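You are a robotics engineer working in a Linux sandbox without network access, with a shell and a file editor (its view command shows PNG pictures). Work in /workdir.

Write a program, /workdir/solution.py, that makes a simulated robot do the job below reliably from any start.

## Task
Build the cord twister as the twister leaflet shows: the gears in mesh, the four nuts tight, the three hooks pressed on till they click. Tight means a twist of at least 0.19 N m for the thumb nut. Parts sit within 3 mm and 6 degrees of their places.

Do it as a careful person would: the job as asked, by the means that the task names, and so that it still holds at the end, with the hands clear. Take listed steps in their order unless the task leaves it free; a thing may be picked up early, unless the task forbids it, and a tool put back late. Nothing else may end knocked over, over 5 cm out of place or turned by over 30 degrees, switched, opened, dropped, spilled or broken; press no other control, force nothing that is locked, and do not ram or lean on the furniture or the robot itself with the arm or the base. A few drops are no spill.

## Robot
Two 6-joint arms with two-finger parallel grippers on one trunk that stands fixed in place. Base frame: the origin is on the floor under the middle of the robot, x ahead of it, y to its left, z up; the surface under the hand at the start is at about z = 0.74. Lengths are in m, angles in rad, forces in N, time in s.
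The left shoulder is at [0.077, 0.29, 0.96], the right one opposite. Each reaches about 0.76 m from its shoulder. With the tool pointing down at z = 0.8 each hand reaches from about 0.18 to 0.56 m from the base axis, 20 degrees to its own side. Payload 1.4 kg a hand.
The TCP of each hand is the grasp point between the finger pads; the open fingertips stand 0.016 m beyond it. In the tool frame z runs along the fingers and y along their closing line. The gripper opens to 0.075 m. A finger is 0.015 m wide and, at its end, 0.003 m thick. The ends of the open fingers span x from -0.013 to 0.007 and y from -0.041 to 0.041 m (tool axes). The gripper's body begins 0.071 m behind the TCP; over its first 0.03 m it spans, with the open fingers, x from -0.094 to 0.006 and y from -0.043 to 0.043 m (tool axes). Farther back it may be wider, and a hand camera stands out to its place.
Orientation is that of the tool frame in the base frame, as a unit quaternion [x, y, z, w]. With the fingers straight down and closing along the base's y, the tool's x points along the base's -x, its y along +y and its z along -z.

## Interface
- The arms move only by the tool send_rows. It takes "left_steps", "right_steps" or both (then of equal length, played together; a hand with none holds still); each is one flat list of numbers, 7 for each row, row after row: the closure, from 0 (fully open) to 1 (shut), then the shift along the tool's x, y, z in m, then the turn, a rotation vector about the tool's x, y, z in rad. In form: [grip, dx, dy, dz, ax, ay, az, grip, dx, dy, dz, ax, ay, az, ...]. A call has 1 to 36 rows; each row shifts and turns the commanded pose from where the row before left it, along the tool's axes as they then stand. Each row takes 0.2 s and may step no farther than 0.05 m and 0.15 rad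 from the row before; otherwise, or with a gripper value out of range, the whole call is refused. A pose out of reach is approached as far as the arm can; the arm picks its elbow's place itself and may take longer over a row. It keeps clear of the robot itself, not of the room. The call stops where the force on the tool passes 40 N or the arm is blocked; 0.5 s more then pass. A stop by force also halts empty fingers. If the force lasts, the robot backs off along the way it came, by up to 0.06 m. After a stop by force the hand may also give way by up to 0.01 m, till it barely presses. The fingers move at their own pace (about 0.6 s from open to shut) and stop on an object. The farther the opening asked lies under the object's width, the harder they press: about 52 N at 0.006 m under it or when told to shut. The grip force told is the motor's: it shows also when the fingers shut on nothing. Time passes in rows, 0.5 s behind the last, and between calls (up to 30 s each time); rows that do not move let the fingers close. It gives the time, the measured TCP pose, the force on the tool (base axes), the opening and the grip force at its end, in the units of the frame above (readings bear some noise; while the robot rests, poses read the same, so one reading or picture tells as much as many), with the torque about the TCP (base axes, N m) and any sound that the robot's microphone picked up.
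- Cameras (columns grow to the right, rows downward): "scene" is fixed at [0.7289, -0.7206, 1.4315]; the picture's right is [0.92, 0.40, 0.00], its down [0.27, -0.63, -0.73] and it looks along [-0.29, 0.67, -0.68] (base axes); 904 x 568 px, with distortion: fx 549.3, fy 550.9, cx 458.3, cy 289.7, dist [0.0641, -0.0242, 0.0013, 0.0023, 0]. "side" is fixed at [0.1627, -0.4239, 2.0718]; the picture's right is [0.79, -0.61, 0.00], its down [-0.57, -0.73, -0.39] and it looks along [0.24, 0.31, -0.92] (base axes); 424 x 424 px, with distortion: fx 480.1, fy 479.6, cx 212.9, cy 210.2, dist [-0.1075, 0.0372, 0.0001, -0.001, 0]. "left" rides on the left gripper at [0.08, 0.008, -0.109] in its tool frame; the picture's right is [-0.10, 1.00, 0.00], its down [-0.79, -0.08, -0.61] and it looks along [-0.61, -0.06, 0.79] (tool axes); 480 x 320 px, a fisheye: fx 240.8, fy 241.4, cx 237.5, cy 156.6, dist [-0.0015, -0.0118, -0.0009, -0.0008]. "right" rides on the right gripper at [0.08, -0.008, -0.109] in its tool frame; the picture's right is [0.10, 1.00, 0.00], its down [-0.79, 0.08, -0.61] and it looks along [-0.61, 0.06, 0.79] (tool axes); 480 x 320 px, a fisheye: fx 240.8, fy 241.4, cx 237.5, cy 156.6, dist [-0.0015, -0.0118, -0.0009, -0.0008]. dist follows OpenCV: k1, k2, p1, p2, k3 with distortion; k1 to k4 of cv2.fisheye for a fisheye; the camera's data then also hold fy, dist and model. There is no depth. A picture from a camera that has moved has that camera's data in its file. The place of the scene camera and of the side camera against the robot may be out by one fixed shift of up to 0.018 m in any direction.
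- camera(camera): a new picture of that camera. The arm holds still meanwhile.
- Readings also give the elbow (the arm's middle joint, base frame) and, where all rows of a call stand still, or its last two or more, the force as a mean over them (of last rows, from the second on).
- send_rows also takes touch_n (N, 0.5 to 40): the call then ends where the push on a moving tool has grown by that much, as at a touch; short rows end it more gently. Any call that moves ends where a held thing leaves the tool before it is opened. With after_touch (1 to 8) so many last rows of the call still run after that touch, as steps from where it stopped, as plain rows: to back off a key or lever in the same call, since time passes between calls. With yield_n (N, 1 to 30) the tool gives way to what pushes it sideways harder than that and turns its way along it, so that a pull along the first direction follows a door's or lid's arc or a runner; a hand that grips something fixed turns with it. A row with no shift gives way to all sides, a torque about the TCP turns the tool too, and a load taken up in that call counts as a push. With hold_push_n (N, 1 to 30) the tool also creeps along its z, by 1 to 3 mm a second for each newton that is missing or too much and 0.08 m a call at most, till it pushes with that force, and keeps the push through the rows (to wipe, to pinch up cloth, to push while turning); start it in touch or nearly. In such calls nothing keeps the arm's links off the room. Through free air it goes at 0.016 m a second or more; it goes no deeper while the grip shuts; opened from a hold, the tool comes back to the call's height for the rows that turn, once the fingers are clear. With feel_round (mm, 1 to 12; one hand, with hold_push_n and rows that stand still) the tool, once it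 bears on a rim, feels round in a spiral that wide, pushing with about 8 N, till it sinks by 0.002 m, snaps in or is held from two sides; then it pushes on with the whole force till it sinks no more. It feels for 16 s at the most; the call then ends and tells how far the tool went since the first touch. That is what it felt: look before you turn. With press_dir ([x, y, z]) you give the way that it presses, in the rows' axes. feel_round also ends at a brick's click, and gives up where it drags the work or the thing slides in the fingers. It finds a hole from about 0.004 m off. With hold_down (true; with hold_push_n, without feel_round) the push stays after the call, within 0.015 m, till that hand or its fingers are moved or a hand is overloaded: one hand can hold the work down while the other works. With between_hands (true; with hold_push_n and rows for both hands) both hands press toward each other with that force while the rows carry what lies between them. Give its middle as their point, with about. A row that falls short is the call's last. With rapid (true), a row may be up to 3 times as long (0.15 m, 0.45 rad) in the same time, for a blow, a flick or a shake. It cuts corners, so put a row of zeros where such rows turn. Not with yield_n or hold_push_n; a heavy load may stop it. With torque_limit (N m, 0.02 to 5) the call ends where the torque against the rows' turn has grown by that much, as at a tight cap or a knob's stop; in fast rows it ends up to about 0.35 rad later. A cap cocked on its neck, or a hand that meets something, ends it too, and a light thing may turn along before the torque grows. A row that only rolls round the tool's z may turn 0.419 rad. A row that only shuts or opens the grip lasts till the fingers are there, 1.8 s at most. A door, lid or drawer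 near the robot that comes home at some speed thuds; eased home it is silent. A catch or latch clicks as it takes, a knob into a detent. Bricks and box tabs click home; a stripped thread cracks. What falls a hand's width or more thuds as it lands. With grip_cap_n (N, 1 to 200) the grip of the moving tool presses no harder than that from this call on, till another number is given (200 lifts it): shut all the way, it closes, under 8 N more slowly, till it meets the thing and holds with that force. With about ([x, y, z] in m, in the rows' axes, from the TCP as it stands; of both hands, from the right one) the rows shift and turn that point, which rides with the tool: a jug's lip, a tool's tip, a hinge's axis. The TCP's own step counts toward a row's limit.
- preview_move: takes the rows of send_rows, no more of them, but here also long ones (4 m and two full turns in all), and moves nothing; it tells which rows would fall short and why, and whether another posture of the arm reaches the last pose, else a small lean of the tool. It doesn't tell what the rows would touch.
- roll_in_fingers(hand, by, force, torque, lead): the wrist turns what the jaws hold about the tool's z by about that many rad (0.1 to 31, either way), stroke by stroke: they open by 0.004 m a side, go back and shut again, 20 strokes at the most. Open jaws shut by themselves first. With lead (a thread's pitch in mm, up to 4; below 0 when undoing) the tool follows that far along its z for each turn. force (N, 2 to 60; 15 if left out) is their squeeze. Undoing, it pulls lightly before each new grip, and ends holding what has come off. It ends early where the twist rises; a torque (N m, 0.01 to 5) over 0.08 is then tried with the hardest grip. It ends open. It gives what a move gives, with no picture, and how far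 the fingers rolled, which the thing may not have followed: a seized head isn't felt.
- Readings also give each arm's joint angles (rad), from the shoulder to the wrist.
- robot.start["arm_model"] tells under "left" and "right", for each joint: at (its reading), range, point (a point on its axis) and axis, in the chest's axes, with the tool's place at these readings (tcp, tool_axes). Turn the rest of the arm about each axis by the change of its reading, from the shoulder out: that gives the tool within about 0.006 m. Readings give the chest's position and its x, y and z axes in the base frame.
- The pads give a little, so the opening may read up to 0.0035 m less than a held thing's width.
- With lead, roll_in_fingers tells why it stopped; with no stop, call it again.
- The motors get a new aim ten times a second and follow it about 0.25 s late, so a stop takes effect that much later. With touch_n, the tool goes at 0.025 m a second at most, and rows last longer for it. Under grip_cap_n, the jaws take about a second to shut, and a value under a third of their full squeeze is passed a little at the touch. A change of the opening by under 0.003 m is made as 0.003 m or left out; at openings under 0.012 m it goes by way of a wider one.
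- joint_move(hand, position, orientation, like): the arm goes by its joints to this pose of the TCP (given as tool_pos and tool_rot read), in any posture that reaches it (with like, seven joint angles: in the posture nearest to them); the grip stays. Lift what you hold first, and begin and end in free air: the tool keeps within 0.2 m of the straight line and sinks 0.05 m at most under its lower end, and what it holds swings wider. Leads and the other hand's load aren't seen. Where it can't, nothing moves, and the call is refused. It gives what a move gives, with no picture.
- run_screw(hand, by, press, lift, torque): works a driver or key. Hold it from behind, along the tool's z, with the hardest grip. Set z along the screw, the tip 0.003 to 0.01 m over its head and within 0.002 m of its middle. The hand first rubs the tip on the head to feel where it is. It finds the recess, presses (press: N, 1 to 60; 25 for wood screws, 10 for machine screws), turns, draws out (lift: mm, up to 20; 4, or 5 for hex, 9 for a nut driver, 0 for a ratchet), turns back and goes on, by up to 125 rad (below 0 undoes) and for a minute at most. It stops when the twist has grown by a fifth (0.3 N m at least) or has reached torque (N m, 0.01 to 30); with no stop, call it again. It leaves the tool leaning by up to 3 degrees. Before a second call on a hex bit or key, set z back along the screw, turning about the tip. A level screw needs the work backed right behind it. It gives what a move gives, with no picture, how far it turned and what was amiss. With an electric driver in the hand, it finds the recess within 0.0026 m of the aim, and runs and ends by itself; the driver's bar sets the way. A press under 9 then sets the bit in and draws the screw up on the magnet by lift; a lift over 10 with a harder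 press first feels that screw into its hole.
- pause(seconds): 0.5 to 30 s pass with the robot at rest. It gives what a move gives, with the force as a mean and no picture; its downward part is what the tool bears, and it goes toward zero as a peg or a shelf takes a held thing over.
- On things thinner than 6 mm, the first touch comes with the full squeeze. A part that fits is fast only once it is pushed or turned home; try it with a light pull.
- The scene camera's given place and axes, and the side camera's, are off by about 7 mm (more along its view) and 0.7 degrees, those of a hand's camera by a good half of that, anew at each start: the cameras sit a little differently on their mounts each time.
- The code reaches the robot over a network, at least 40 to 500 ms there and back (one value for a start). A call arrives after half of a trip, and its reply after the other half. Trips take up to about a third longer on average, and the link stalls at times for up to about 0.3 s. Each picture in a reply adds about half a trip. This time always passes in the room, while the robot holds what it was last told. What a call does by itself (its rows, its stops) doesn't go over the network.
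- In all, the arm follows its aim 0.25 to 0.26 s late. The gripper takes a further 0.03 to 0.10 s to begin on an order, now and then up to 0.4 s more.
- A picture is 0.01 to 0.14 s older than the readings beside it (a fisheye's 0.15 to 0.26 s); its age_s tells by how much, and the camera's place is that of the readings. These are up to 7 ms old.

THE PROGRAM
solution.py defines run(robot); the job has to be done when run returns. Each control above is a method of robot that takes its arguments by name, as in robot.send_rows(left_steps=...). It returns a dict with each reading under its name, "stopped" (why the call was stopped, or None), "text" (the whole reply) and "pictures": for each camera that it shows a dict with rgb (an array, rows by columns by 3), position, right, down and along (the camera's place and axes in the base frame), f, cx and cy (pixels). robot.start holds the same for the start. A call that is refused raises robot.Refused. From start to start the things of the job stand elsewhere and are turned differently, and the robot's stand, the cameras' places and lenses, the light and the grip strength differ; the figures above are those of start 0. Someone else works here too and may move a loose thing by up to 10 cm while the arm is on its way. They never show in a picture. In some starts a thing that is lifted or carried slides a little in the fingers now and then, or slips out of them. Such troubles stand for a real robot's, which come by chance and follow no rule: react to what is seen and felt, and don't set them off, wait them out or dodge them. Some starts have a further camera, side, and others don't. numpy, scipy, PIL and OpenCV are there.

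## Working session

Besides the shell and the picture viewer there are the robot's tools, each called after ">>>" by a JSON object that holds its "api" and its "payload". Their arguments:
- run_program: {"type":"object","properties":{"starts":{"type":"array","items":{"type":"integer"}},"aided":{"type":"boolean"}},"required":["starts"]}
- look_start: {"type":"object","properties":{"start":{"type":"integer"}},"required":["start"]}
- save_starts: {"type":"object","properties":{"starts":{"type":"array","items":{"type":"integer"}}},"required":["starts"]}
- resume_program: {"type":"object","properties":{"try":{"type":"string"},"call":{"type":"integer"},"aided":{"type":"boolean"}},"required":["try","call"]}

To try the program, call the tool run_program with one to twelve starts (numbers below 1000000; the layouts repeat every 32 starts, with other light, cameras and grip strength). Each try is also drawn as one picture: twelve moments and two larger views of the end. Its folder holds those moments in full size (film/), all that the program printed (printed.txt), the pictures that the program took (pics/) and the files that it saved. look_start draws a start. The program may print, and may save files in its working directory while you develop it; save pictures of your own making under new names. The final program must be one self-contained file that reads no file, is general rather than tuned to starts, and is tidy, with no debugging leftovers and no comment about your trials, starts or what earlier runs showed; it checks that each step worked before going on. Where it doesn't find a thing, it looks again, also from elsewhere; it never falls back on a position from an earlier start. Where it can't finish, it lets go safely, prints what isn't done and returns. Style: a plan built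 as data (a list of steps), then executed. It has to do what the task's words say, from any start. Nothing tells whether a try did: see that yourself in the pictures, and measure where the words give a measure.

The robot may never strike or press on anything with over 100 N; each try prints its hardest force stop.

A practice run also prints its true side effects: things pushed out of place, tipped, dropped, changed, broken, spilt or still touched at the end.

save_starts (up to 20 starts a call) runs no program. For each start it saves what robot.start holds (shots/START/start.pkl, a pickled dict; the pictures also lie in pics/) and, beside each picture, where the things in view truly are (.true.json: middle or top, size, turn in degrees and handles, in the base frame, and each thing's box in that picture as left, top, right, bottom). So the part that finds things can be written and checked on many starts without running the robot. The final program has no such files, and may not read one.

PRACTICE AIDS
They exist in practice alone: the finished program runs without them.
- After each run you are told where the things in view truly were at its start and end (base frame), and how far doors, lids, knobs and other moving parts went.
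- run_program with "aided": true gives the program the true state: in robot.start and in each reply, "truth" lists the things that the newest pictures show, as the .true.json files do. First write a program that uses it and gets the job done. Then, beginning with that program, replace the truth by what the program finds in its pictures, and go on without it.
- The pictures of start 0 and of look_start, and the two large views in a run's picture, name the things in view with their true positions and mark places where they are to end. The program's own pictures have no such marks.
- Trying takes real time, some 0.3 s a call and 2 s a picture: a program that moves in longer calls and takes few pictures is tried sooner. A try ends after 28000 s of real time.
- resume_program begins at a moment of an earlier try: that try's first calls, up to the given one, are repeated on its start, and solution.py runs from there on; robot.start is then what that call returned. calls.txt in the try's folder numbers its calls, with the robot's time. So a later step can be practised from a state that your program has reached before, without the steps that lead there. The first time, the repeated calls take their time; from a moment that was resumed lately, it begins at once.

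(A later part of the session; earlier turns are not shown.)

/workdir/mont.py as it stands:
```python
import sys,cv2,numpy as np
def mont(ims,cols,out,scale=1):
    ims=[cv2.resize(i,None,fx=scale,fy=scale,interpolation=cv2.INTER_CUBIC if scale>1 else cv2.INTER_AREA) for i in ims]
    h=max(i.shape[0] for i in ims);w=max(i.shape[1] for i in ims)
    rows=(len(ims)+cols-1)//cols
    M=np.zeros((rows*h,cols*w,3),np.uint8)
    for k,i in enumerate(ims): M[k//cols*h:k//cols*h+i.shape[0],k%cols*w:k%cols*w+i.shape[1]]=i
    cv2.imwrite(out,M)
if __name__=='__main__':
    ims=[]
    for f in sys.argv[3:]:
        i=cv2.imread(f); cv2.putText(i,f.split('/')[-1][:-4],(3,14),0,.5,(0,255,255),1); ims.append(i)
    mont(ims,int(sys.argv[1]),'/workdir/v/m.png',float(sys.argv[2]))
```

```bash
cd /workdir && sed -i 's/ | *left joints allow[^|]*//; s/left joints allow[^|]*//; s/right joints allow[^|]*//' runs/009_start5/log.txt && awk '/=====/{n++} n==1||n==2' runs/009_start5/log.txt | grep -v camera | sed 's/ T=\[[^]]*\]//' | tr -s ' ' | cut -c1-150; grep -E "result|lined|=====" runs/009_start5/log.txt | tr -s ' '
```

```text
===== drive gear left 0.2153234909491762 width 0.0535 tilt 10.0
#74 t=129.7 send_rows l 19 p=[532.7 393.5 831.3] F=[-0.2, 0.1, 0.5] w=64.0 g=0.0 
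 track0 DRIVE_GEAR sc 0.67 sh 1.00 moved [ 4.2 -0.3 -2.1]mm [ 0.1 0.3 -0.6]deg sd [0.8 0.4 0.8] at [543.2 394.7 745.9]
#76 t=132.5 send_rows l 7 p=[537.9 393.2 794.1] F=[1.1, -0.5, 0.2] w=64.0 g=0.0 
#77 t=133.8 send_rows l 2 p=[537.7 394. 793.2] F=[-0.1, -0.4, -0.1] w=64.0 g=0.1 
 track1 DRIVE_GEAR sc 0.65 sh 1.00 moved [ 0.4 -1.1 -0.1]mm [ 0.1 0.1 -0.1]deg sd [0.6 0.3 0.5] at [543.6 393.6 745.8]
#79 t=135.6 send_rows l 2 p=[537.1 393. 793.2] F=[-1.9, -0.3, -0.3] w=64.0 g=0.1 
#80 t=136.8 send_rows l 2 p=[538.5 393. 792.1] F=[-1.0, -0.9, -0.2] w=64.0 g=0.1 
#81 t=138.0 send_rows l 2 p=[537.2 392.4 791.5] F=[0.7, 0.4, -0.6] w=64.0 g=0.0 
#82 t=139.3 send_rows l 2 p=[539.4 392.5 795. ] F=[-1.0, -1.2, -0.2] w=64.0 g=0.1 
#83 t=140.9 send_rows l 3 p=[539.4 392.8 794.6] F=[-2.5, -1.2, 0.1] w=53.2 g=53.9 
#84 t=143.1 send_rows l 7 p=[539.7 393.2 827.7] F=[0.8, 0.9, -1.7] w=53.2 g=53.6 
 track2 DRIVE_GEAR sc 0.65 sh 0.97 moved [-0.7 -0.1 -1. ]mm [-0.1 0.1 0.1]deg sd [0.5 0.2 0.5] at [ 7.8 -0.1 47.7]
#86 t=147.6 send_rows l 15 p=[441.8 115.7 847.4] F=[-1.1, 1.0, -0.8] w=53.2 g=53.8 
 track3 DRIVE_GEAR sc 0.67 sh 0.97 moved [ 0.1 -0. -0.1]mm [0.1 0.1 0. ]deg sd [0.4 0.2 0.4] at [ 7.9 -0.1 47.6]
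 track4 BASE sc 0.83 sh 0.64 moved [-1.6 1.1 -0.3]mm [-0.3 0.3 0.2]deg sd [0.2 0.1 0.3] at [442.5 111.6 775.8]
#88 t=149.5 send_rows l 2 p=[440.6 117.2 844. ] F=[0.5, -0.4, -0.6] w=53.2 g=53.6 
#89 t=150.9 send_rows l 2 p=[439. 117.7 842.5] F=[-2.0, 1.0, -0.4] w=53.2 g=54.1 
#90 t=152.2 send_rows l 2 p=[439.8 117.4 844.3] F=[0.3, 1.3, 0.4] w=53.2 g=54.1 
#91 t=153.4 send_rows l 2 p=[439.9 117.5 844.2] F=[-0.5, 0.3, -0.3] w=53.2 g=54.2 
 track5 DRIVE_GEAR sc 0.67 sh 0.97 moved [ 0. -0. -0.]mm [0. 0. 0.]deg sd [0.4 0.2 0.4] at [ 7.9 -0.1 47.6]
 track6 BASE sc 0.80 sh 0.66 moved [-1.8 0.7 -0.2]mm [-0.4 0.3 0.2]deg sd [0.2 0.1 0.3] at [442.3 111.1 775.8]
#93 t=155.3 send_rows l 2 p=[439.9 117.4 844.2] F=[-1.0, 0.2, -1.2] w=53.2 g=54.2 
#94 t=156.6 send_rows l 2 p=[440.5 116.7 844.3] F=[-1.6, 0.8, 0.3] w=53.2 g=53.9 
#95 t=157.8 send_rows l 2 p=[438.9 117.4 842.6] F=[2.0, 0.0, -0.7] w=53.2 g=53.6 
#96 t=159.1 send_rows l 2 p=[438.9 117.5 842.5] F=[1.0, -1.0, -0.1] w=53.2 g=54.1 
 lined [-0.8 0.4 40.8]mm [-0.1 -0.2 -0. ]deg
#97 t=160.7 send_rows l 4 p=[438.7 117.9 837.7] F=[-0.4, 0.9, -0.1] w=53.2 g=54.4 
 h 36 at [-1. 0.8 36.1]mm [-0.2 -0.4 -0.1]deg
#98 t=162.2 send_rows l 3 p=[439.3 118.3 834.2] F=[0.0, 0.8, -1.1] w=53.2 g=53.7 
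 h 32 at [-0.4 1.2 32.6]mm [-0.2 -0.4 0.1]deg
#99 t=163.6 send_rows l 3 p=[439.2 118.3 830.9] F=[-0.3, 0.1, -0.5] w=53.2 g=54.0 
 h 29 at [-0.5 1.2 29.3]mm [-0.2 -0.5 0.1]deg
#100 t=165.1 send_rows l 3 p=[439.2 118.4 827.4] F=[-0.2, 0.8, 0.1] w=53.2 g=53.6 
 h 25 at [-0.5 1.3 25.8]mm [-0.2 -0.5 0.1]deg
#101 t=166.7 send_rows l 4 p=[439.8 117.7 821.6] F=[-0.6, 0.4, 0.5] w=53.2 g=54.0 
 h 19 at [ 0.1 0.6 19.9]mm [-0.2 -0.4 -0.1]deg
#102 t=168.4 send_rows l 4 p=[439.9 118.2 815.1] F=[-0.8, -0.1, 0.6] w=53.2 g=54.2 
 h 13 at [ 0.3 1.1 13.5]mm [-0.3 -0.5 0. ]deg
#103 t=170.0 send_rows l 4 p=[440.2 118. 809.3] F=[-0.3, 0.7, -0.9] w=53.2 g=54.1 
 h 7 at [0.6 0.9 7.6]mm [-0.3 -0.5 0. ]deg
#104 t=171.7 send_rows l 4 p=[440.2 117.7 803.1] F=[-0.8, -0.4, -0.1] w=53.2 g=53.7 
 h 1 at [0.6 0.6 1.4]mm [-0.3 -0.5 0. ]deg
#105 t=173.1 send_rows l 3 p=[440.4 118.1 801.3] F=[-1.3, 0.1, 6.8] w=53.2 g=54.0 
 h -3 at [ 0.8 1. -0.4]mm [-0.2 -0.4 0.1]deg
 track7 DRIVE_GEAR sc 0.60 sh 0.96 moved [-0.1 -0. -0.1]mm [-0. -0.2 0.1]deg sd [0.4 0.2 0.4] at [ 7.9 -0.1 47.4]
#107 t=175.9 send_rows l 2 p=[440.5 117.6 802.2] F=[-0.4, 1.0, 0.1] w=65.2 g=0.0 
#108 t=178.2 send_rows l 7 p=[439.2 118.9 832.5] F=[1.6, -0.5, 0.6] w=65.2 g=0.1 
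 track8 DRIVE_GEAR sc 0.64 sh 1.00 moved [-1. -0.3 1. ]mm [ 0.2 0.6 -0. ]deg sd [0.8 0.5 0.8] at [442.4 111.5 754.7]
 result [-1.8 1. 0.5]mm [-0. 0.5 89. ]deg
== checkpoint s0 call 109
===== small gear left 0.015009568240365083 width 0.0074 tilt 5.0
#110 t=181.7 send_rows l 10 p=[408.4 291.4 860. ] F=[0.3, 0.4, 0.0] w=17.2 g=0.0 
 track9 SMALL_GEAR sc 0.74 sh 0.88 moved [ 2.2 -2.4 -0.3]mm [-0.2 0.1 -0.7]deg sd [0.9 0.4 1.4] at [417.2 287.6 773.7]
#112 t=184.5 send_rows l 7 p=[411.6 290.2 827. ] F=[-0.2, 0.0, 0.4] w=17.2 g=0.0 
#113 t=185.8 send_rows l 2 p=[410.9 289. 827.6] F=[-0.1, -0.6, 0.2] w=17.2 g=0.1 
 track10 SMALL_GEAR sc 0.62 sh 0.75 moved [ 0.2 -0.1 -0.8]mm [ 0. -0.1 0.1]deg sd [0.8 0.3 1.1] at [417.4 287.4 772.9]
#115 t=187.7 send_rows l 2 p=[409.6 290. 825.7] F=[1.0, 0.7, 0.1] w=17.2 g=0.1 
#116 t=188.9 send_rows l 2 p=[410.2 289.4 825.3] F=[0.6, 0.1, -0.4] w=17.2 g=0.1 
#117 t=190.2 send_rows l 2 p=[411.1 289.7 826.1] F=[0.1, 0.1, -0.3] w=17.2 g=0.0 
#118 t=191.8 send_rows l 3 p=[411.1 289.6 826.2] F=[-0.6, -0.3, -0.1] w=6.8 g=53.6 
#119 t=194.1 send_rows l 7 p=[411.6 289.4 861.2] F=[0.9, -0.9, -0.2] w=6.8 g=54.2 
 track11 SMALL_GEAR sc 0.68 sh 0.69 moved [-0. 0.1 0.1]mm [ 0.1 -0. -0.1]deg sd [0.4 0.2 0.7] at [ 2.7 0.1 52.7]
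#121 t=198.0 send_rows l 12 p=[480.3 118.2 852.9] F=[-0.8, 0.9, 0.2] w=6.8 g=54.1 
 track12 SMALL_GEAR sc 0.67 sh 0.70 moved [-0. 0. 0.2]mm [ 0. 0.2 -0.2]deg sd [0.4 0.2 0.7] at [ 2.7 0.1 52.9]
 track13 BASE sc 0.75 sh 0.65 moved [-1.4 2.1 0.2]mm [-0.2 0.4 0.1]deg sd [0.1 0.2 0.3] at [442.7 112.6 776.3]
#123 t=199.9 send_rows l 2 p=[479.5 119. 849.6] F=[0.5, -0.9, -1.1] w=6.8 g=54.0 
#124 t=201.2 send_rows l 2 p=[480.1 118.8 850.1] F=[-3.5, 0.8, -0.7] w=6.8 g=54.1 
#125 t=202.4 send_rows l 2 p=[480.1 118.8 850.1] F=[0.8, 0.0, -0.1] w=6.8 g=54.3 
#126 t=203.7 send_rows l 2 p=[479. 118.9 849.4] F=[0.1, -0.3, -0.4] w=6.8 g=54.5 
 lined [-0.5 -0.2 19.4]mm [ 0. 0.2 -0. ]deg
#127 t=205.3 send_rows l 4 p=[479.3 118.8 844.5] F=[0.3, -0.2, -0.2] w=6.8 g=53.7 
 h 13.7 at [-0.2 -0.3 14.5]mm [ 0. 0.2 -0. ]deg
#128 t=206.7 send_rows l 3 p=[478.5 119.1 839.7] F=[-0.1, 0.0, 0.5] w=6.8 g=53.7 
 h 9.7 at [-1. 0. 9.6]mm [0.1 0.5 0.1]deg
#129 t=208.1 send_rows l 3 p=[478.8 119.3 837.3] F=[-0.5, -0.1, 0.3] w=6.8 g=53.5 
 h 6.699999999999999 at [-0.7 0.2 7.2]mm [0.1 0.6 0.1]deg
#130 t=209.6 send_rows l 3 p=[478.3 118.7 833.6] F=[0.2, 0.1, 0.1] w=6.8 g=53.8 
 h 2.6999999999999993 at [-1.2 -0.4 3.5]mm [-0. 0.5 -0.1]deg
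#131 t=211.2 send_rows l 4 p=[478.4 119. 832.3] F=[1.1, -0.2, 6.8] w=6.8 g=54.2 
 h -3 at [-1.1 -0.1 2.2]mm [ 0.1 0.5 -0. ]deg
 track14 SMALL_GEAR sc 0.73 sh 0.66 moved [-0. -0. 0.]mm [-0. 0. -0.1]deg sd [0.4 0.2 0.7] at [ 2.7 0.1 52.9]
#133 t=213.7 send_rows l 2 p=[478.4 119.1 832.6] F=[0.7, -0.6, 0.2] w=18.8 g=0.1 
#134 t=215.9 send_rows l 7 p=[478.9 118.5 860.7] F=[0.3, -0.5, -0.5] w=18.8 g=0.2 
 track15 SMALL_GEAR sc 0.73 sh 0.96 moved [-0.2 -0.2 0.9]mm [-0.4 -0.1 -0.2]deg sd [0.7 0.6 1.4] at [481.5 111.8 779.6]
 result [-3.1 1.9 3.1]mm [ -1.2 -0.5 -160.1]deg
== checkpoint s1 call 135
===== drive gear left 0.2153234909491762 width 0.0535 tilt 10.0
 lined [-0.8 0.4 40.8]mm [-0.1 -0.2 -0. ]deg
 result [-1.8 1. 0.5]mm [-0. 0.5 89. ]deg
===== small gear left 0.015009568240365083 width 0.0074 tilt 5.0
 lined [-0.5 -0.2 19.4]mm [ 0. 0.2 -0. ]deg
 result [-3.1 1.9 3.1]mm [ -1.2 -0.5 -160.1]deg
===== small gear left 0.0027680679491126326 width 0.0074 tilt 0.0
 lined [ 0.2 -0.2 19.8]mm [0. 0.2 0. ]deg
 result [-3.9 1.6 2.5]mm [ -1.2 -0.2 -119.6]deg
===== small gear left 0.008281158776299615 width 0.0074 tilt 0.0
 lined [-0.5 -0.4 20.4]mm [-0.1 -0. 0.1]deg
 result [-3.5 0.9 2.6]mm [ 0.7 1. 150.4]deg
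===== spacer left 0.009142213976319428 width 0.0158 tilt 5.0
 lined [-0.5 0.3 61.9]mm [-0.1 -0.1 -0.1]deg
 result [-2.1 2.8 -1.1]mm [-0. -0.1 36.8]deg
===== spacer left 0.023563050586342345 width 0.0158 tilt 10.0
 lined [ 0.1 0. 62.3]mm [-0. -0. 0.2]deg
 result [ 0.3 1.3 -1.3]mm [ -0.5 -0.3 -66.1]deg
===== spacer left 0.020138413014000163 width 0.0158 tilt 10.0
 lined [-0. -0.2 62.2]mm [ 0. 0.1 -0.1]deg
 result [ 0.4 -0.5 -3.5]mm [ 0.5 -0.6 -160.6]deg
===== spacer right 0.05837495516757161 width 0.0158 tilt 0.0
 lined [-0.2 -0.2 61.5]mm [-0.1 0.1 -0.4]deg
 result [-2.5 -0.9 -1.9]mm [-0.2 0.2 -3. ]deg
===== cover right 0.13173660642440863 width 0.0216 tilt 25.0
 lined [-0.1 -0.4 26.2]mm [ 0.1 -0.1 -0.2]deg
 result [ 2.2 3.3 18.4]mm [ 0.2 -0.1 31.4]deg
```

View /workdir/runs/009_start5/film.png

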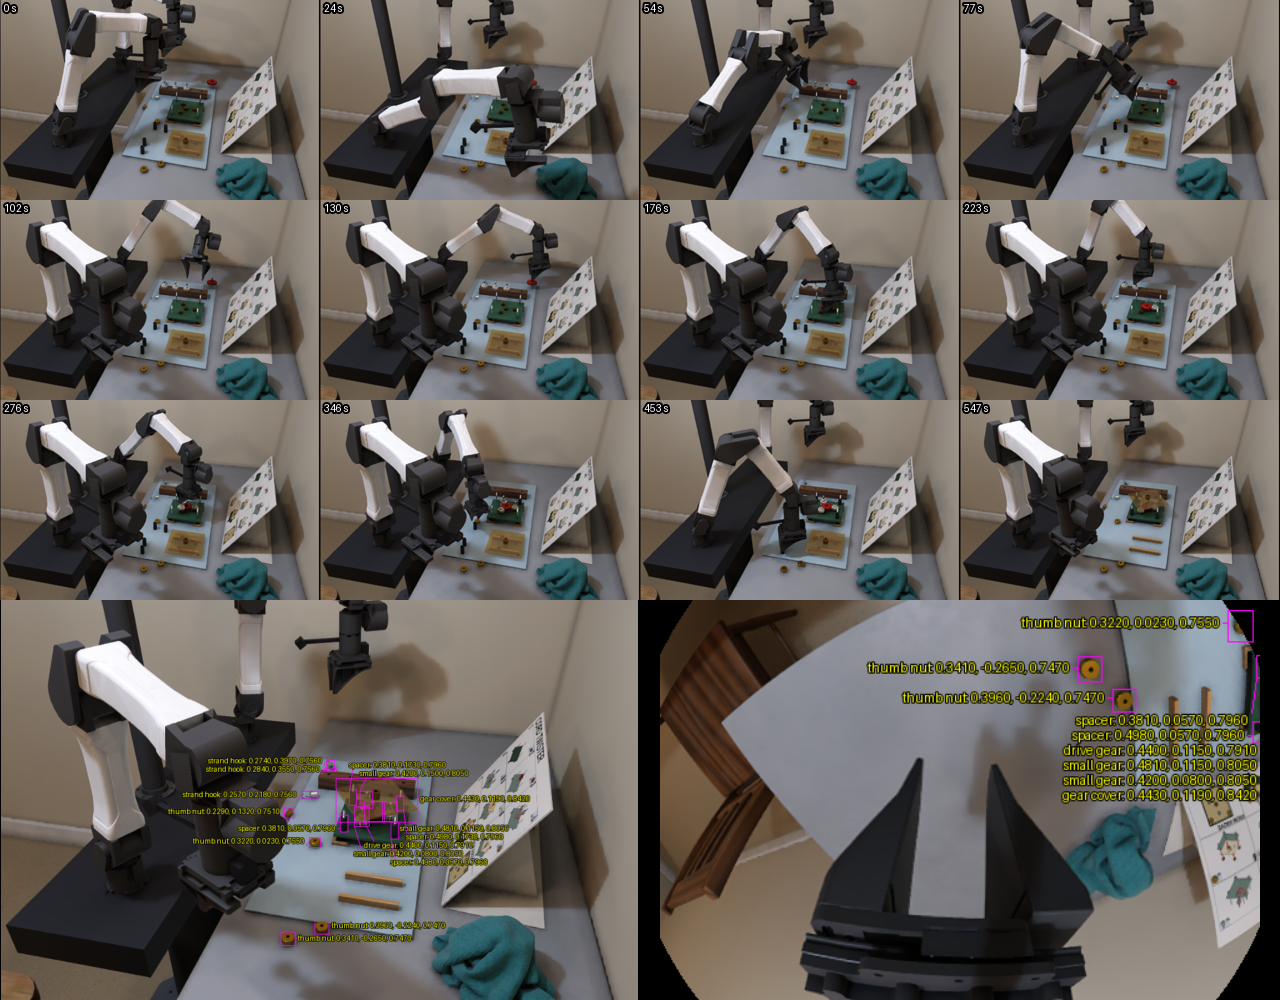

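```bash
cd /workdir; wc -l src/*.py dev/rt.py solution.py; ls runs
```

```text
  114 src/a_head.py
   61 src/b_arm.py
  122 src/c_shape.py
   60 src/d_parts.py
  171 src/e_vision.py
  195 src/f_hand.py
   63 src/g_space.py
   76 src/h_calibrate.py
  198 src/i_grasp.py
   92 src/k_cell.py
  101 src/m_handle.py
   78 dev/rt.py
   30 solution.py
 1361 total
002_start1
004_start5
005_start0
005_start3
005_start5
005_start7
006_start22
006_start5
007_start21
007_start5
007_start6
008_start5
009_start5
```

```bash
cd /workdir; cat src/a_head.py src/b_arm.py src/c_shape.py src/d_parts.py
```

```text
"""Builds the cord twister with two arms, guided by the hand cameras."""
import copy
import functools
import itertools

import cv2
import numpy as np
from scipy.linalg import block_diag
from scipy.spatial import ConvexHull
from scipy.spatial.transform import Rotation

MM = 0.001
DEG = np.pi / 180
UP = np.array([0.0, 0.0, 1.0])


class Trouble(Exception):
    """A step did not work out; the message says what was seen or felt."""


# ---------------------------------------------------------------- poses

def unit(v):
    v = np.asarray(v, float)
    return v / (np.linalg.norm(v, axis=-1, keepdims=True) + 1e-12)


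def wrap(angle, period=2 * np.pi):
    return (angle + period / 2) % period - period / 2


def turn(vector):
    """Rotation matrices of rotation vectors."""
    vector = np.array(vector, float)
    if vector.ndim == 1:
        return cv2.Rodrigues(vector)[0]
    return Rotation.from_rotvec(vector.reshape(-1, 3)).as_matrix().reshape(vector.shape + (3,))


def turn_vector(matrix):
    return Rotation.from_matrix(matrix[..., :3, :3]).as_rotvec()


def about(axis, angle):
    return turn(np.multiply.outer(angle, np.eye(3)["xyz".index(axis)]))


def pose(rotation=np.eye(3), place=(0, 0, 0)):
    rotation, place = np.asarray(rotation, float), np.asarray(place, float)
    result = np.zeros(np.broadcast_shapes(rotation.shape[:-2], place.shape[:-1]) + (4, 4))
    result[..., :3, :3], result[..., :3, 3], result[..., 3, 3] = rotation, place, 1
    return result


def inverse(frame):
    back = np.swapaxes(frame[..., :3, :3], -1, -2)
    return pose(back, -(back @ frame[..., :3, 3:])[..., 0])


def apply(frame, points):
    moved = np.asarray(points, float) @ np.swapaxes(frame[..., :3, :3], -1, -2)
    return moved + (frame[..., None, :3, 3] if frame.ndim > 2 and np.ndim(points) > 1 else frame[..., :3, 3])


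def shifted(frame, shift):
    return pose(frame[..., :3, :3], frame[..., :3, 3] + shift)


def nudged(frame, step):
    """The frame shifted by step[:3] and turned about its origin by step[3:], in its parent's axes."""
    step = np.asarray(step, float)
    return pose(turn(step[..., 3:]) @ frame[..., :3, :3], frame[..., :3, 3] + step[..., :3])


def difference(frame, other):
    """The step that nudges other into frame."""
    spin = turn_vector(frame[..., :3, :3] @ np.swapaxes(other[..., :3, :3], -1, -2))
    return np.concatenate([frame[..., :3, 3] - other[..., :3, 3], spin], -1)


def swung(frame, centre, vector):
    """The frame turned about the point centre."""
    rotation = turn(vector)
    return pose(rotation, centre - rotation @ centre) @ frame


def heading(vector):
    return np.arctan2(vector[..., 1], vector[..., 0])


def tool_axes(yaw, tilt):
    """Fingers down, then tipped by tilt toward the heading yaw; the closing line stays level."""
    return about("z", yaw) @ about("y", np.pi - np.asarray(tilt))


def align(source, target):
    """The least rotation vector that takes the direction source to target."""
    axis = np.cross(unit(source), unit(target))
    return unit(axis) * np.arctan2(np.linalg.norm(axis), unit(source) @ unit(target))


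def spread(place, spin):
    """Covariance of a pose from its standard deviations."""
    return np.diag(np.r_[np.broadcast_to(place, 3), np.broadcast_to(spin, 3)] ** 2.0)


def jacobian(function, x, h=1e-6):
    value = function(x)
    return value, np.stack([(function(x + h * e) - value) / h for e in np.eye(len(x))], -1)


def grid(*axes):
    return [a.ravel() for a in np.meshgrid(*axes, indexing="ij")]


# ---------------------------------------------------------------- arm

class Arm:
    """Closed-form kinematics. Joints: heading, shoulder, elbow, wrist pitch, wrist sway, roll."""

    def __init__(self, model, chest):
        used = [0, 1, 3, 4, 5, 6]
        at, limits = np.array(model["at"])[used], np.array(model["range"])[used]
        point = np.array(model["point"])[used] + chest
        axes = Rotation.from_matrix(np.array(model["tool_axes"]).T).as_matrix()
        self.start = pose(axes, np.array(model["tcp"]) + chest)
        self.root = np.r_[point[0, :2], point[1, 2]]
        self.stand_off = np.linalg.norm(point[1] - self.root)
        self.upper, self.fore = np.linalg.norm(point[2:4] - point[1:3], axis=1)
        self.crook = at[2] - np.linalg.norm(align(point[2] - point[1], point[3] - point[2]))
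        sway_axis = unit(np.array(model["axis"])[used][4])
        wrist = point[4] + sway_axis * ((point[3] - point[4]) @ sway_axis)
        self.neck = np.linalg.norm(wrist - point[3])
        self.reach = axes.T @ (self.start[:3, 3] - wrist) * [1, 0, 1]
        self.low = np.r_[-2.0, limits[1, 0], self.crook + 0.15, limits[3, 0], limits[4, 0] - np.pi / 2, limits[5, 0]]
        self.high = np.r_[2.0, limits[1:4, 1], limits[4, 1] - np.pi / 2, limits[5, 1]]

    @staticmethod
    def _plane(angle):
        out = np.stack([np.cos(angle), np.sin(angle), 0 * angle], -1)
        return out, np.cross(UP, out), lambda a: np.sin(a)[..., None] * out + np.cos(a)[..., None] * UP

    def forward(self, joints):
        head, shoulder, elbow, pitch, sway, roll = np.moveaxis(np.asarray(joints, float), -1, 0)
        out, side, lean = self._plane(head)
        total = shoulder + elbow + pitch
        wrist = (self.root + self.stand_off * out + self.upper * lean(shoulder)
                 + self.fore * lean(shoulder + elbow - self.crook) + self.neck * lean(total))
        z = np.cos(sway)[..., None] * lean(total) + np.sin(sway)[..., None] * side
        level = lean(total + np.pi / 2)
        x = np.cos(roll)[..., None] * level + np.sin(roll)[..., None] * np.cross(z, level)
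        axes = np.stack([x, np.cross(z, x), z], -1)
        return pose(axes, wrist + axes @ self.reach)

    def joints(self, frame):
        x, z = frame[..., :3, 0], frame[..., :3, 2]
        wrist = frame[..., :3, 3] - frame[..., :3, :3] @ self.reach - self.root
        head = heading(wrist)
        out, side, lean = self._plane(head)
        total = np.arctan2((z * out).sum(-1), z[..., 2]) % (2 * np.pi)
        sway = np.arcsin(np.clip((z * side).sum(-1), -1, 1))
        level = lean(total + np.pi / 2)
        roll = np.arctan2((x * np.cross(z, level)).sum(-1), (x * level).sum(-1))
        link = wrist - self.stand_off * out - self.neck * lean(total)
        cosine = ((link ** 2).sum(-1) - self.upper ** 2 - self.fore ** 2) / (2 * self.upper * self.fore)
        bend = np.arccos(np.clip(cosine, -1, 1))
        shoulder = (np.arctan2((link * out).sum(-1), link[..., 2])
                    - np.arctan2(self.fore * np.sin(bend), self.upper + self.fore * np.cos(bend)))
        elbow = bend + self.crook
        return np.stack([head, shoulder, elbow, total - shoulder - elbow, sway, roll], -1)

    def margin(self, joints):
        """How far the nearest joint is from its end; below zero out of reach."""
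        return np.minimum(joints - self.low, self.high - joints).min(-1)


# ---------------------------------------------------------------- shapes

WIRE_RADIUS = 1.0 * MM


def box(low, high):
    return np.array(list(itertools.product(*zip(low, high))), float)


def path_marks(points, spacing=2.0):
    """Evenly spread points with their directions along a polyline."""
    points = np.asarray(points, float)
    lengths = np.r_[0, np.cumsum(np.linalg.norm(np.diff(points, axis=0), axis=1))]
    count = max(2, int(round(lengths[-1] / spacing)))
    at = (np.arange(count) + 0.5) * lengths[-1] / count
    piece = np.searchsorted(lengths, at) - 1
    direction = unit(points[piece + 1] - points[piece])
    return np.c_[points[piece] + direction * (at - lengths[piece])[:, None], direction]


def ring_marks(x, y, z, radius, spacing=2.0):
    count = max(10, int(2 * np.pi * radius / spacing))
    angle = (np.arange(count) + 0.5) * 2 * np.pi / count
    cos, sin = np.cos(angle), np.sin(angle)
    return np.c_[x + radius * cos, y + radius * sin, z + 0 * cos, -sin, cos, 0 * cos]


def square_marks(half_x, half_y, z, spacing=4.0):
    corners = [(half_x * a, half_y * b, z) for a, b in ((1, 1), (-1, 1), (-1, -1), (1, -1), (1, 1))]
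    return np.vstack([path_marks(corners[i:i + 2], spacing)[1:-1] for i in range(4)])


class Shape:
    """A solid of upright cylinders (x, y, bottom, top, radius) and convex hulls, given in mm.

    marks are points and directions of its sharp edges, and sides the cylinders whose outline shows.
    wire is the middle line of a thin wire on it. bulk is a plainer shape around it, for keeping clear of it.
    """

    def __init__(self, cylinders=(), hulls=(), marks=(), sides=None, wire=None, bulk=None):
        self.bulk = bulk or self
        self.wire = np.zeros((0, 6)) if wire is None else path_marks(wire) * [MM, MM, MM, 1, 1, 1]
        self.cylinders = np.array(cylinders, float).reshape(-1, 5) * MM
        self.sides = self.cylinders if sides is None else np.array(sides, float).reshape(-1, 5) * MM
        self.corners = [np.array(corners, float) * MM for corners in hulls]
        self.hulls = [np.unique(ConvexHull(c).equations.round(7), axis=0) for c in self.corners]
        self.marks = np.vstack([np.zeros((0, 6)), *marks]) * [MM, MM, MM, 1, 1, 1]
        rims = [ring_marks(x, y, z, r, 5 * MM)[:, :3] for x, y, low, top, r in self.cylinders
                for z in np.linspace(low, top, 2 + int((top - low) / 0.012))]
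        self.skin = np.vstack(rims + self.corners + [self.wire[:, :3]])
        self.low, self.high = self.skin.min(0), self.skin.max(0)
        self.middle = (self.low + self.high) / 2
        self.radius = np.linalg.norm(self.skin - self.middle, axis=1).max()

    def edges(self, eye):
        across = np.c_[WIRE_RADIUS * unit(np.cross(self.wire[:, 3:], eye - self.wire[:, :3])), 0 * self.wire[:, 3:]]
        found = [self.marks, self.wire + across, self.wire - across]
        for x, y, low, top, radius in self.sides:
            offset = eye[:2] - (x, y)
            half = np.arccos(min(radius / (np.linalg.norm(offset) + 1e-9), 1))
            count = max(2, int((top - low) / (2 * MM)))
            z = low + (np.arange(count) + 0.5) * (top - low) / count
            for angle in heading(offset) + np.array([-half, half]):
                found.append(np.c_[0 * z + x + radius * np.cos(angle), 0 * z + y + radius * np.sin(angle),
                                   z, 0 * z, 0 * z, 0 * z + 1])
        found = np.vstack(found)
        return found[:, :3], found[:, 3:]

    def hides(self, eye, points, grown=-0.2 * MM):
        """Which of the points lie behind the solid, seen from eye."""
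        ray = points - eye
        ray = np.where(abs(ray) < 1e-9, 1e-9, ray)
        hidden = np.zeros(len(points), bool)
        for x, y, low, top, radius in self.cylinders:
            offset = eye[:2] - (x, y)
            a, b = (ray[:, :2] ** 2).sum(1), ray[:, :2] @ offset
            square = b * b - a * (offset @ offset - (radius + grown) ** 2)
            root = np.sqrt(np.maximum(square, 0))
            ends = np.sort((np.array([low - grown, top + grown]) - eye[2]) / ray[:, 2:], axis=1)
            enter, leave = np.maximum((-b - root) / a, ends[:, 0]), np.minimum((-b + root) / a, ends[:, 1])
            hidden |= (square > 0) & (np.maximum(enter, 0) < np.minimum(leave, 1))
        for planes in self.hulls:
            slope = ray @ planes[:, :3].T
            slope = np.where(abs(slope) < 1e-12, 1e-12, slope)
            cut = (grown - planes[:, :3] @ eye - planes[:, 3]) / slope
            hidden |= np.where(slope < 0, cut, 0).max(1) < np.where(slope > 0, cut, 1).min(1).clip(None, 1)
        return hidden

    def distance(self, points):
        nearest = np.full(len(points), 1.0)
        for x, y, low, top, radius in self.cylinders:
            out = np.hypot(points[:, 0] - x, points[:, 1] - y) - radius
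            over = np.maximum(low - points[:, 2], points[:, 2] - top)
            nearest = np.minimum(nearest, np.where((out > 0) & (over > 0), np.hypot(out, over), np.maximum(out, over)))
        for planes in self.hulls:
            nearest = np.minimum(nearest, (points @ planes[:, :3].T + planes[:, 3]).max(1))
        return nearest


class Body:
    """A shape at a pose that is known to within the covariance doubt."""

    def __init__(self, shape, frame, doubt=None):
        self.shape, self.frame, self.doubt = shape, frame, doubt

    @property
    def middle(self):
        return apply(self.frame, self.shape.middle)

    def hides(self, eye, points, **grown):
        back = inverse(self.frame)
        return self.shape.hides(apply(back, eye), apply(back, points), **grown)

    def distance(self, points, horizon=0.06):
        """Distances to the body, exact as far as the horizon."""
        local, shape = apply(inverse(self.frame), points), self.shape.bulk
        near = ((local > shape.low - horizon) & (local < shape.high + horizon)).all(-1)
        found = np.full(near.shape, horizon)
        found[near] = np.minimum(shape.distance(local[near]), horizon)
        return found


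# ---------------------------------------------------------------- the kit (mm)

TABLE_LEVEL, MAT_LEVEL, PLATE_LEVEL = 0.740, 0.748, 0.776
SHAFT_CIRCLE = 40.5
BUSHES = [(0.0, 0.0)] + [(SHAFT_CIRCLE * np.cos(a), SHAFT_CIRCLE * np.sin(a)) for a in np.radians([0, 120, 240])]
STUDS = [(58.0, 58.0), (58.0, -58.0), (-58.0, 58.0), (-58.0, -58.0)]
BUSH_TOP, STUD_TOP = 12.2, 54.3

BASE = Shape(
    cylinders=[(x, y, 0, BUSH_TOP, 9.3) for x, y in BUSHES] + [(x, y, 0, STUD_TOP, 2.8) for x, y in STUDS],
    hulls=[box((-78, -78, -8), (78, 78, 0))],
    marks=[square_marks(78, 78, 0), square_marks(78, 78, -8)]
    + [ring_marks(x, y, z, r) for x, y in BUSHES for z, r in ((0, 9.3), (BUSH_TOP, 9.3), (BUSH_TOP, 3.5))],
    sides=[(x, y, 0, BUSH_TOP, 9.3) for x, y in BUSHES])



def gear_shape(teeth, root, tip, bottom, top, hub_top, height):
    hub, shaft = 7.9, 3.7
    flank = np.array([(root, -2.15), (tip, -1.0), (tip, 1.0), (root, 2.15)])
    marks = [ring_marks(0, 0, z, r) for z, r in ((top, hub), (hub_top, hub), (hub_top, shaft), (height, 2.3))]
    hulls = []
    for spin in about("z", np.arange(teeth) * 2 * np.pi / teeth):
        faces = [np.c_[flank, [z] * 4] @ spin.T for z in (bottom, top)]
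        hulls.append(np.vstack(faces))
        for a, b, c, d in faces:
            marks += [path_marks([a, b]), path_marks([c, d]), np.r_[(b + c) / 2, unit(c - b)][None]]
    round_parts = [(0, 0, 0, height, shaft), (0, 0, top, hub_top, hub)]
    return Shape(round_parts + [(0, 0, bottom, top, root)], hulls, marks,
                 sides=[(0, 0, 1, bottom, shaft), round_parts[1], (0, 0, hub_top, height - 2, shaft)],
                 bulk=Shape(round_parts + [(0, 0, bottom, top, tip)]))


DRIVE_GEAR = gear_shape(20, 22.0, 27.0, 34.0, 43.2, 54.5, 70.0)
SMALL_GEAR = gear_shape(12, 12.0, 16.9, 11.7, 20.8, 32.2, 52.0)
SPACER = Shape([(0, 0, 0, 35.5, 7.9)], marks=[ring_marks(0, 0, z, r) for z in (0, 35.5) for r in (7.9, 3.8)])
NUT = Shape([(0, 0, 0, 6, 6.9), (0, 0, 6, 14, 12.4)],
            marks=[ring_marks(0, 0, z, r) for z, r in ((0, 3.1), (0, 6.9), (6, 6.9), (6, 12.4), (14, 12.4), (14, 3.1))])
HOOK = Shape([(0, 0, 0, 17, 8.7)], marks=[ring_marks(0, 0, z, r) for z, r in ((0, 3.9), (0, 8.7), (17, 8.7))],
             wire=[(0, 0, 17), (0, 0, 23.5)] + [(6.9 * np.cos(a), 0, 33.2 + 6.9 * np.sin(a))
                                                for a in np.radians(np.arange(-45, 176, 20))],
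             bulk=Shape([(0, 0, 0, 17, 8.7), (0, 0, 17, 25, 1.5), (0, 0, 25, 41, 8)]))
COVER = Shape(
    cylinders=[(0, 0, 4, 22.5, 10.8)], hulls=[box((-72, -72, 0), (72, 72, 4))],
    marks=[square_marks(72, 72, 0), square_marks(72, 72, 4)]
    + [ring_marks(0, 0, z, r) for z, r in ((4, 10.8), (22.5, 10.8), (22.5, 4.3))]
    + [ring_marks(x, y, 4, 3.7) for x, y in STUDS] + [ring_marks(x, y, 4, 6.9) for x, y in BUSHES[1:]])

# The work station, in the axes of the base.
MAT = Shape(hulls=[box((-205, -322, -60), (125, 320, -28))])
STOPS = Shape(hulls=[box((-88, -88, -28), (88, 88, -12))])
RACK = Shape(hulls=[box((-170, 153, -28), (82, 191, 10))])
RAILS = Shape(hulls=[box((-25, -268, -28), (95, -180, -12))])
LEAFLET = Shape(hulls=[[(x, y, z) for y in (-175, 252) for x, z in ((188, -36), (346, 240), (400, -36))]])
TABLE = Shape(hulls=[box((-245, -1000, -136), (1000, 1000, -36))])

# The robot's own stand, in the robot's axes.
STAND = Shape(cylinders=[(60, y, 850, 1000, 60) for y in (-300, 300)],
              hulls=[box((-100, -436, 808), (163, 436, 852)), box((-100, -110, 600), (110, 110, 808))])
```

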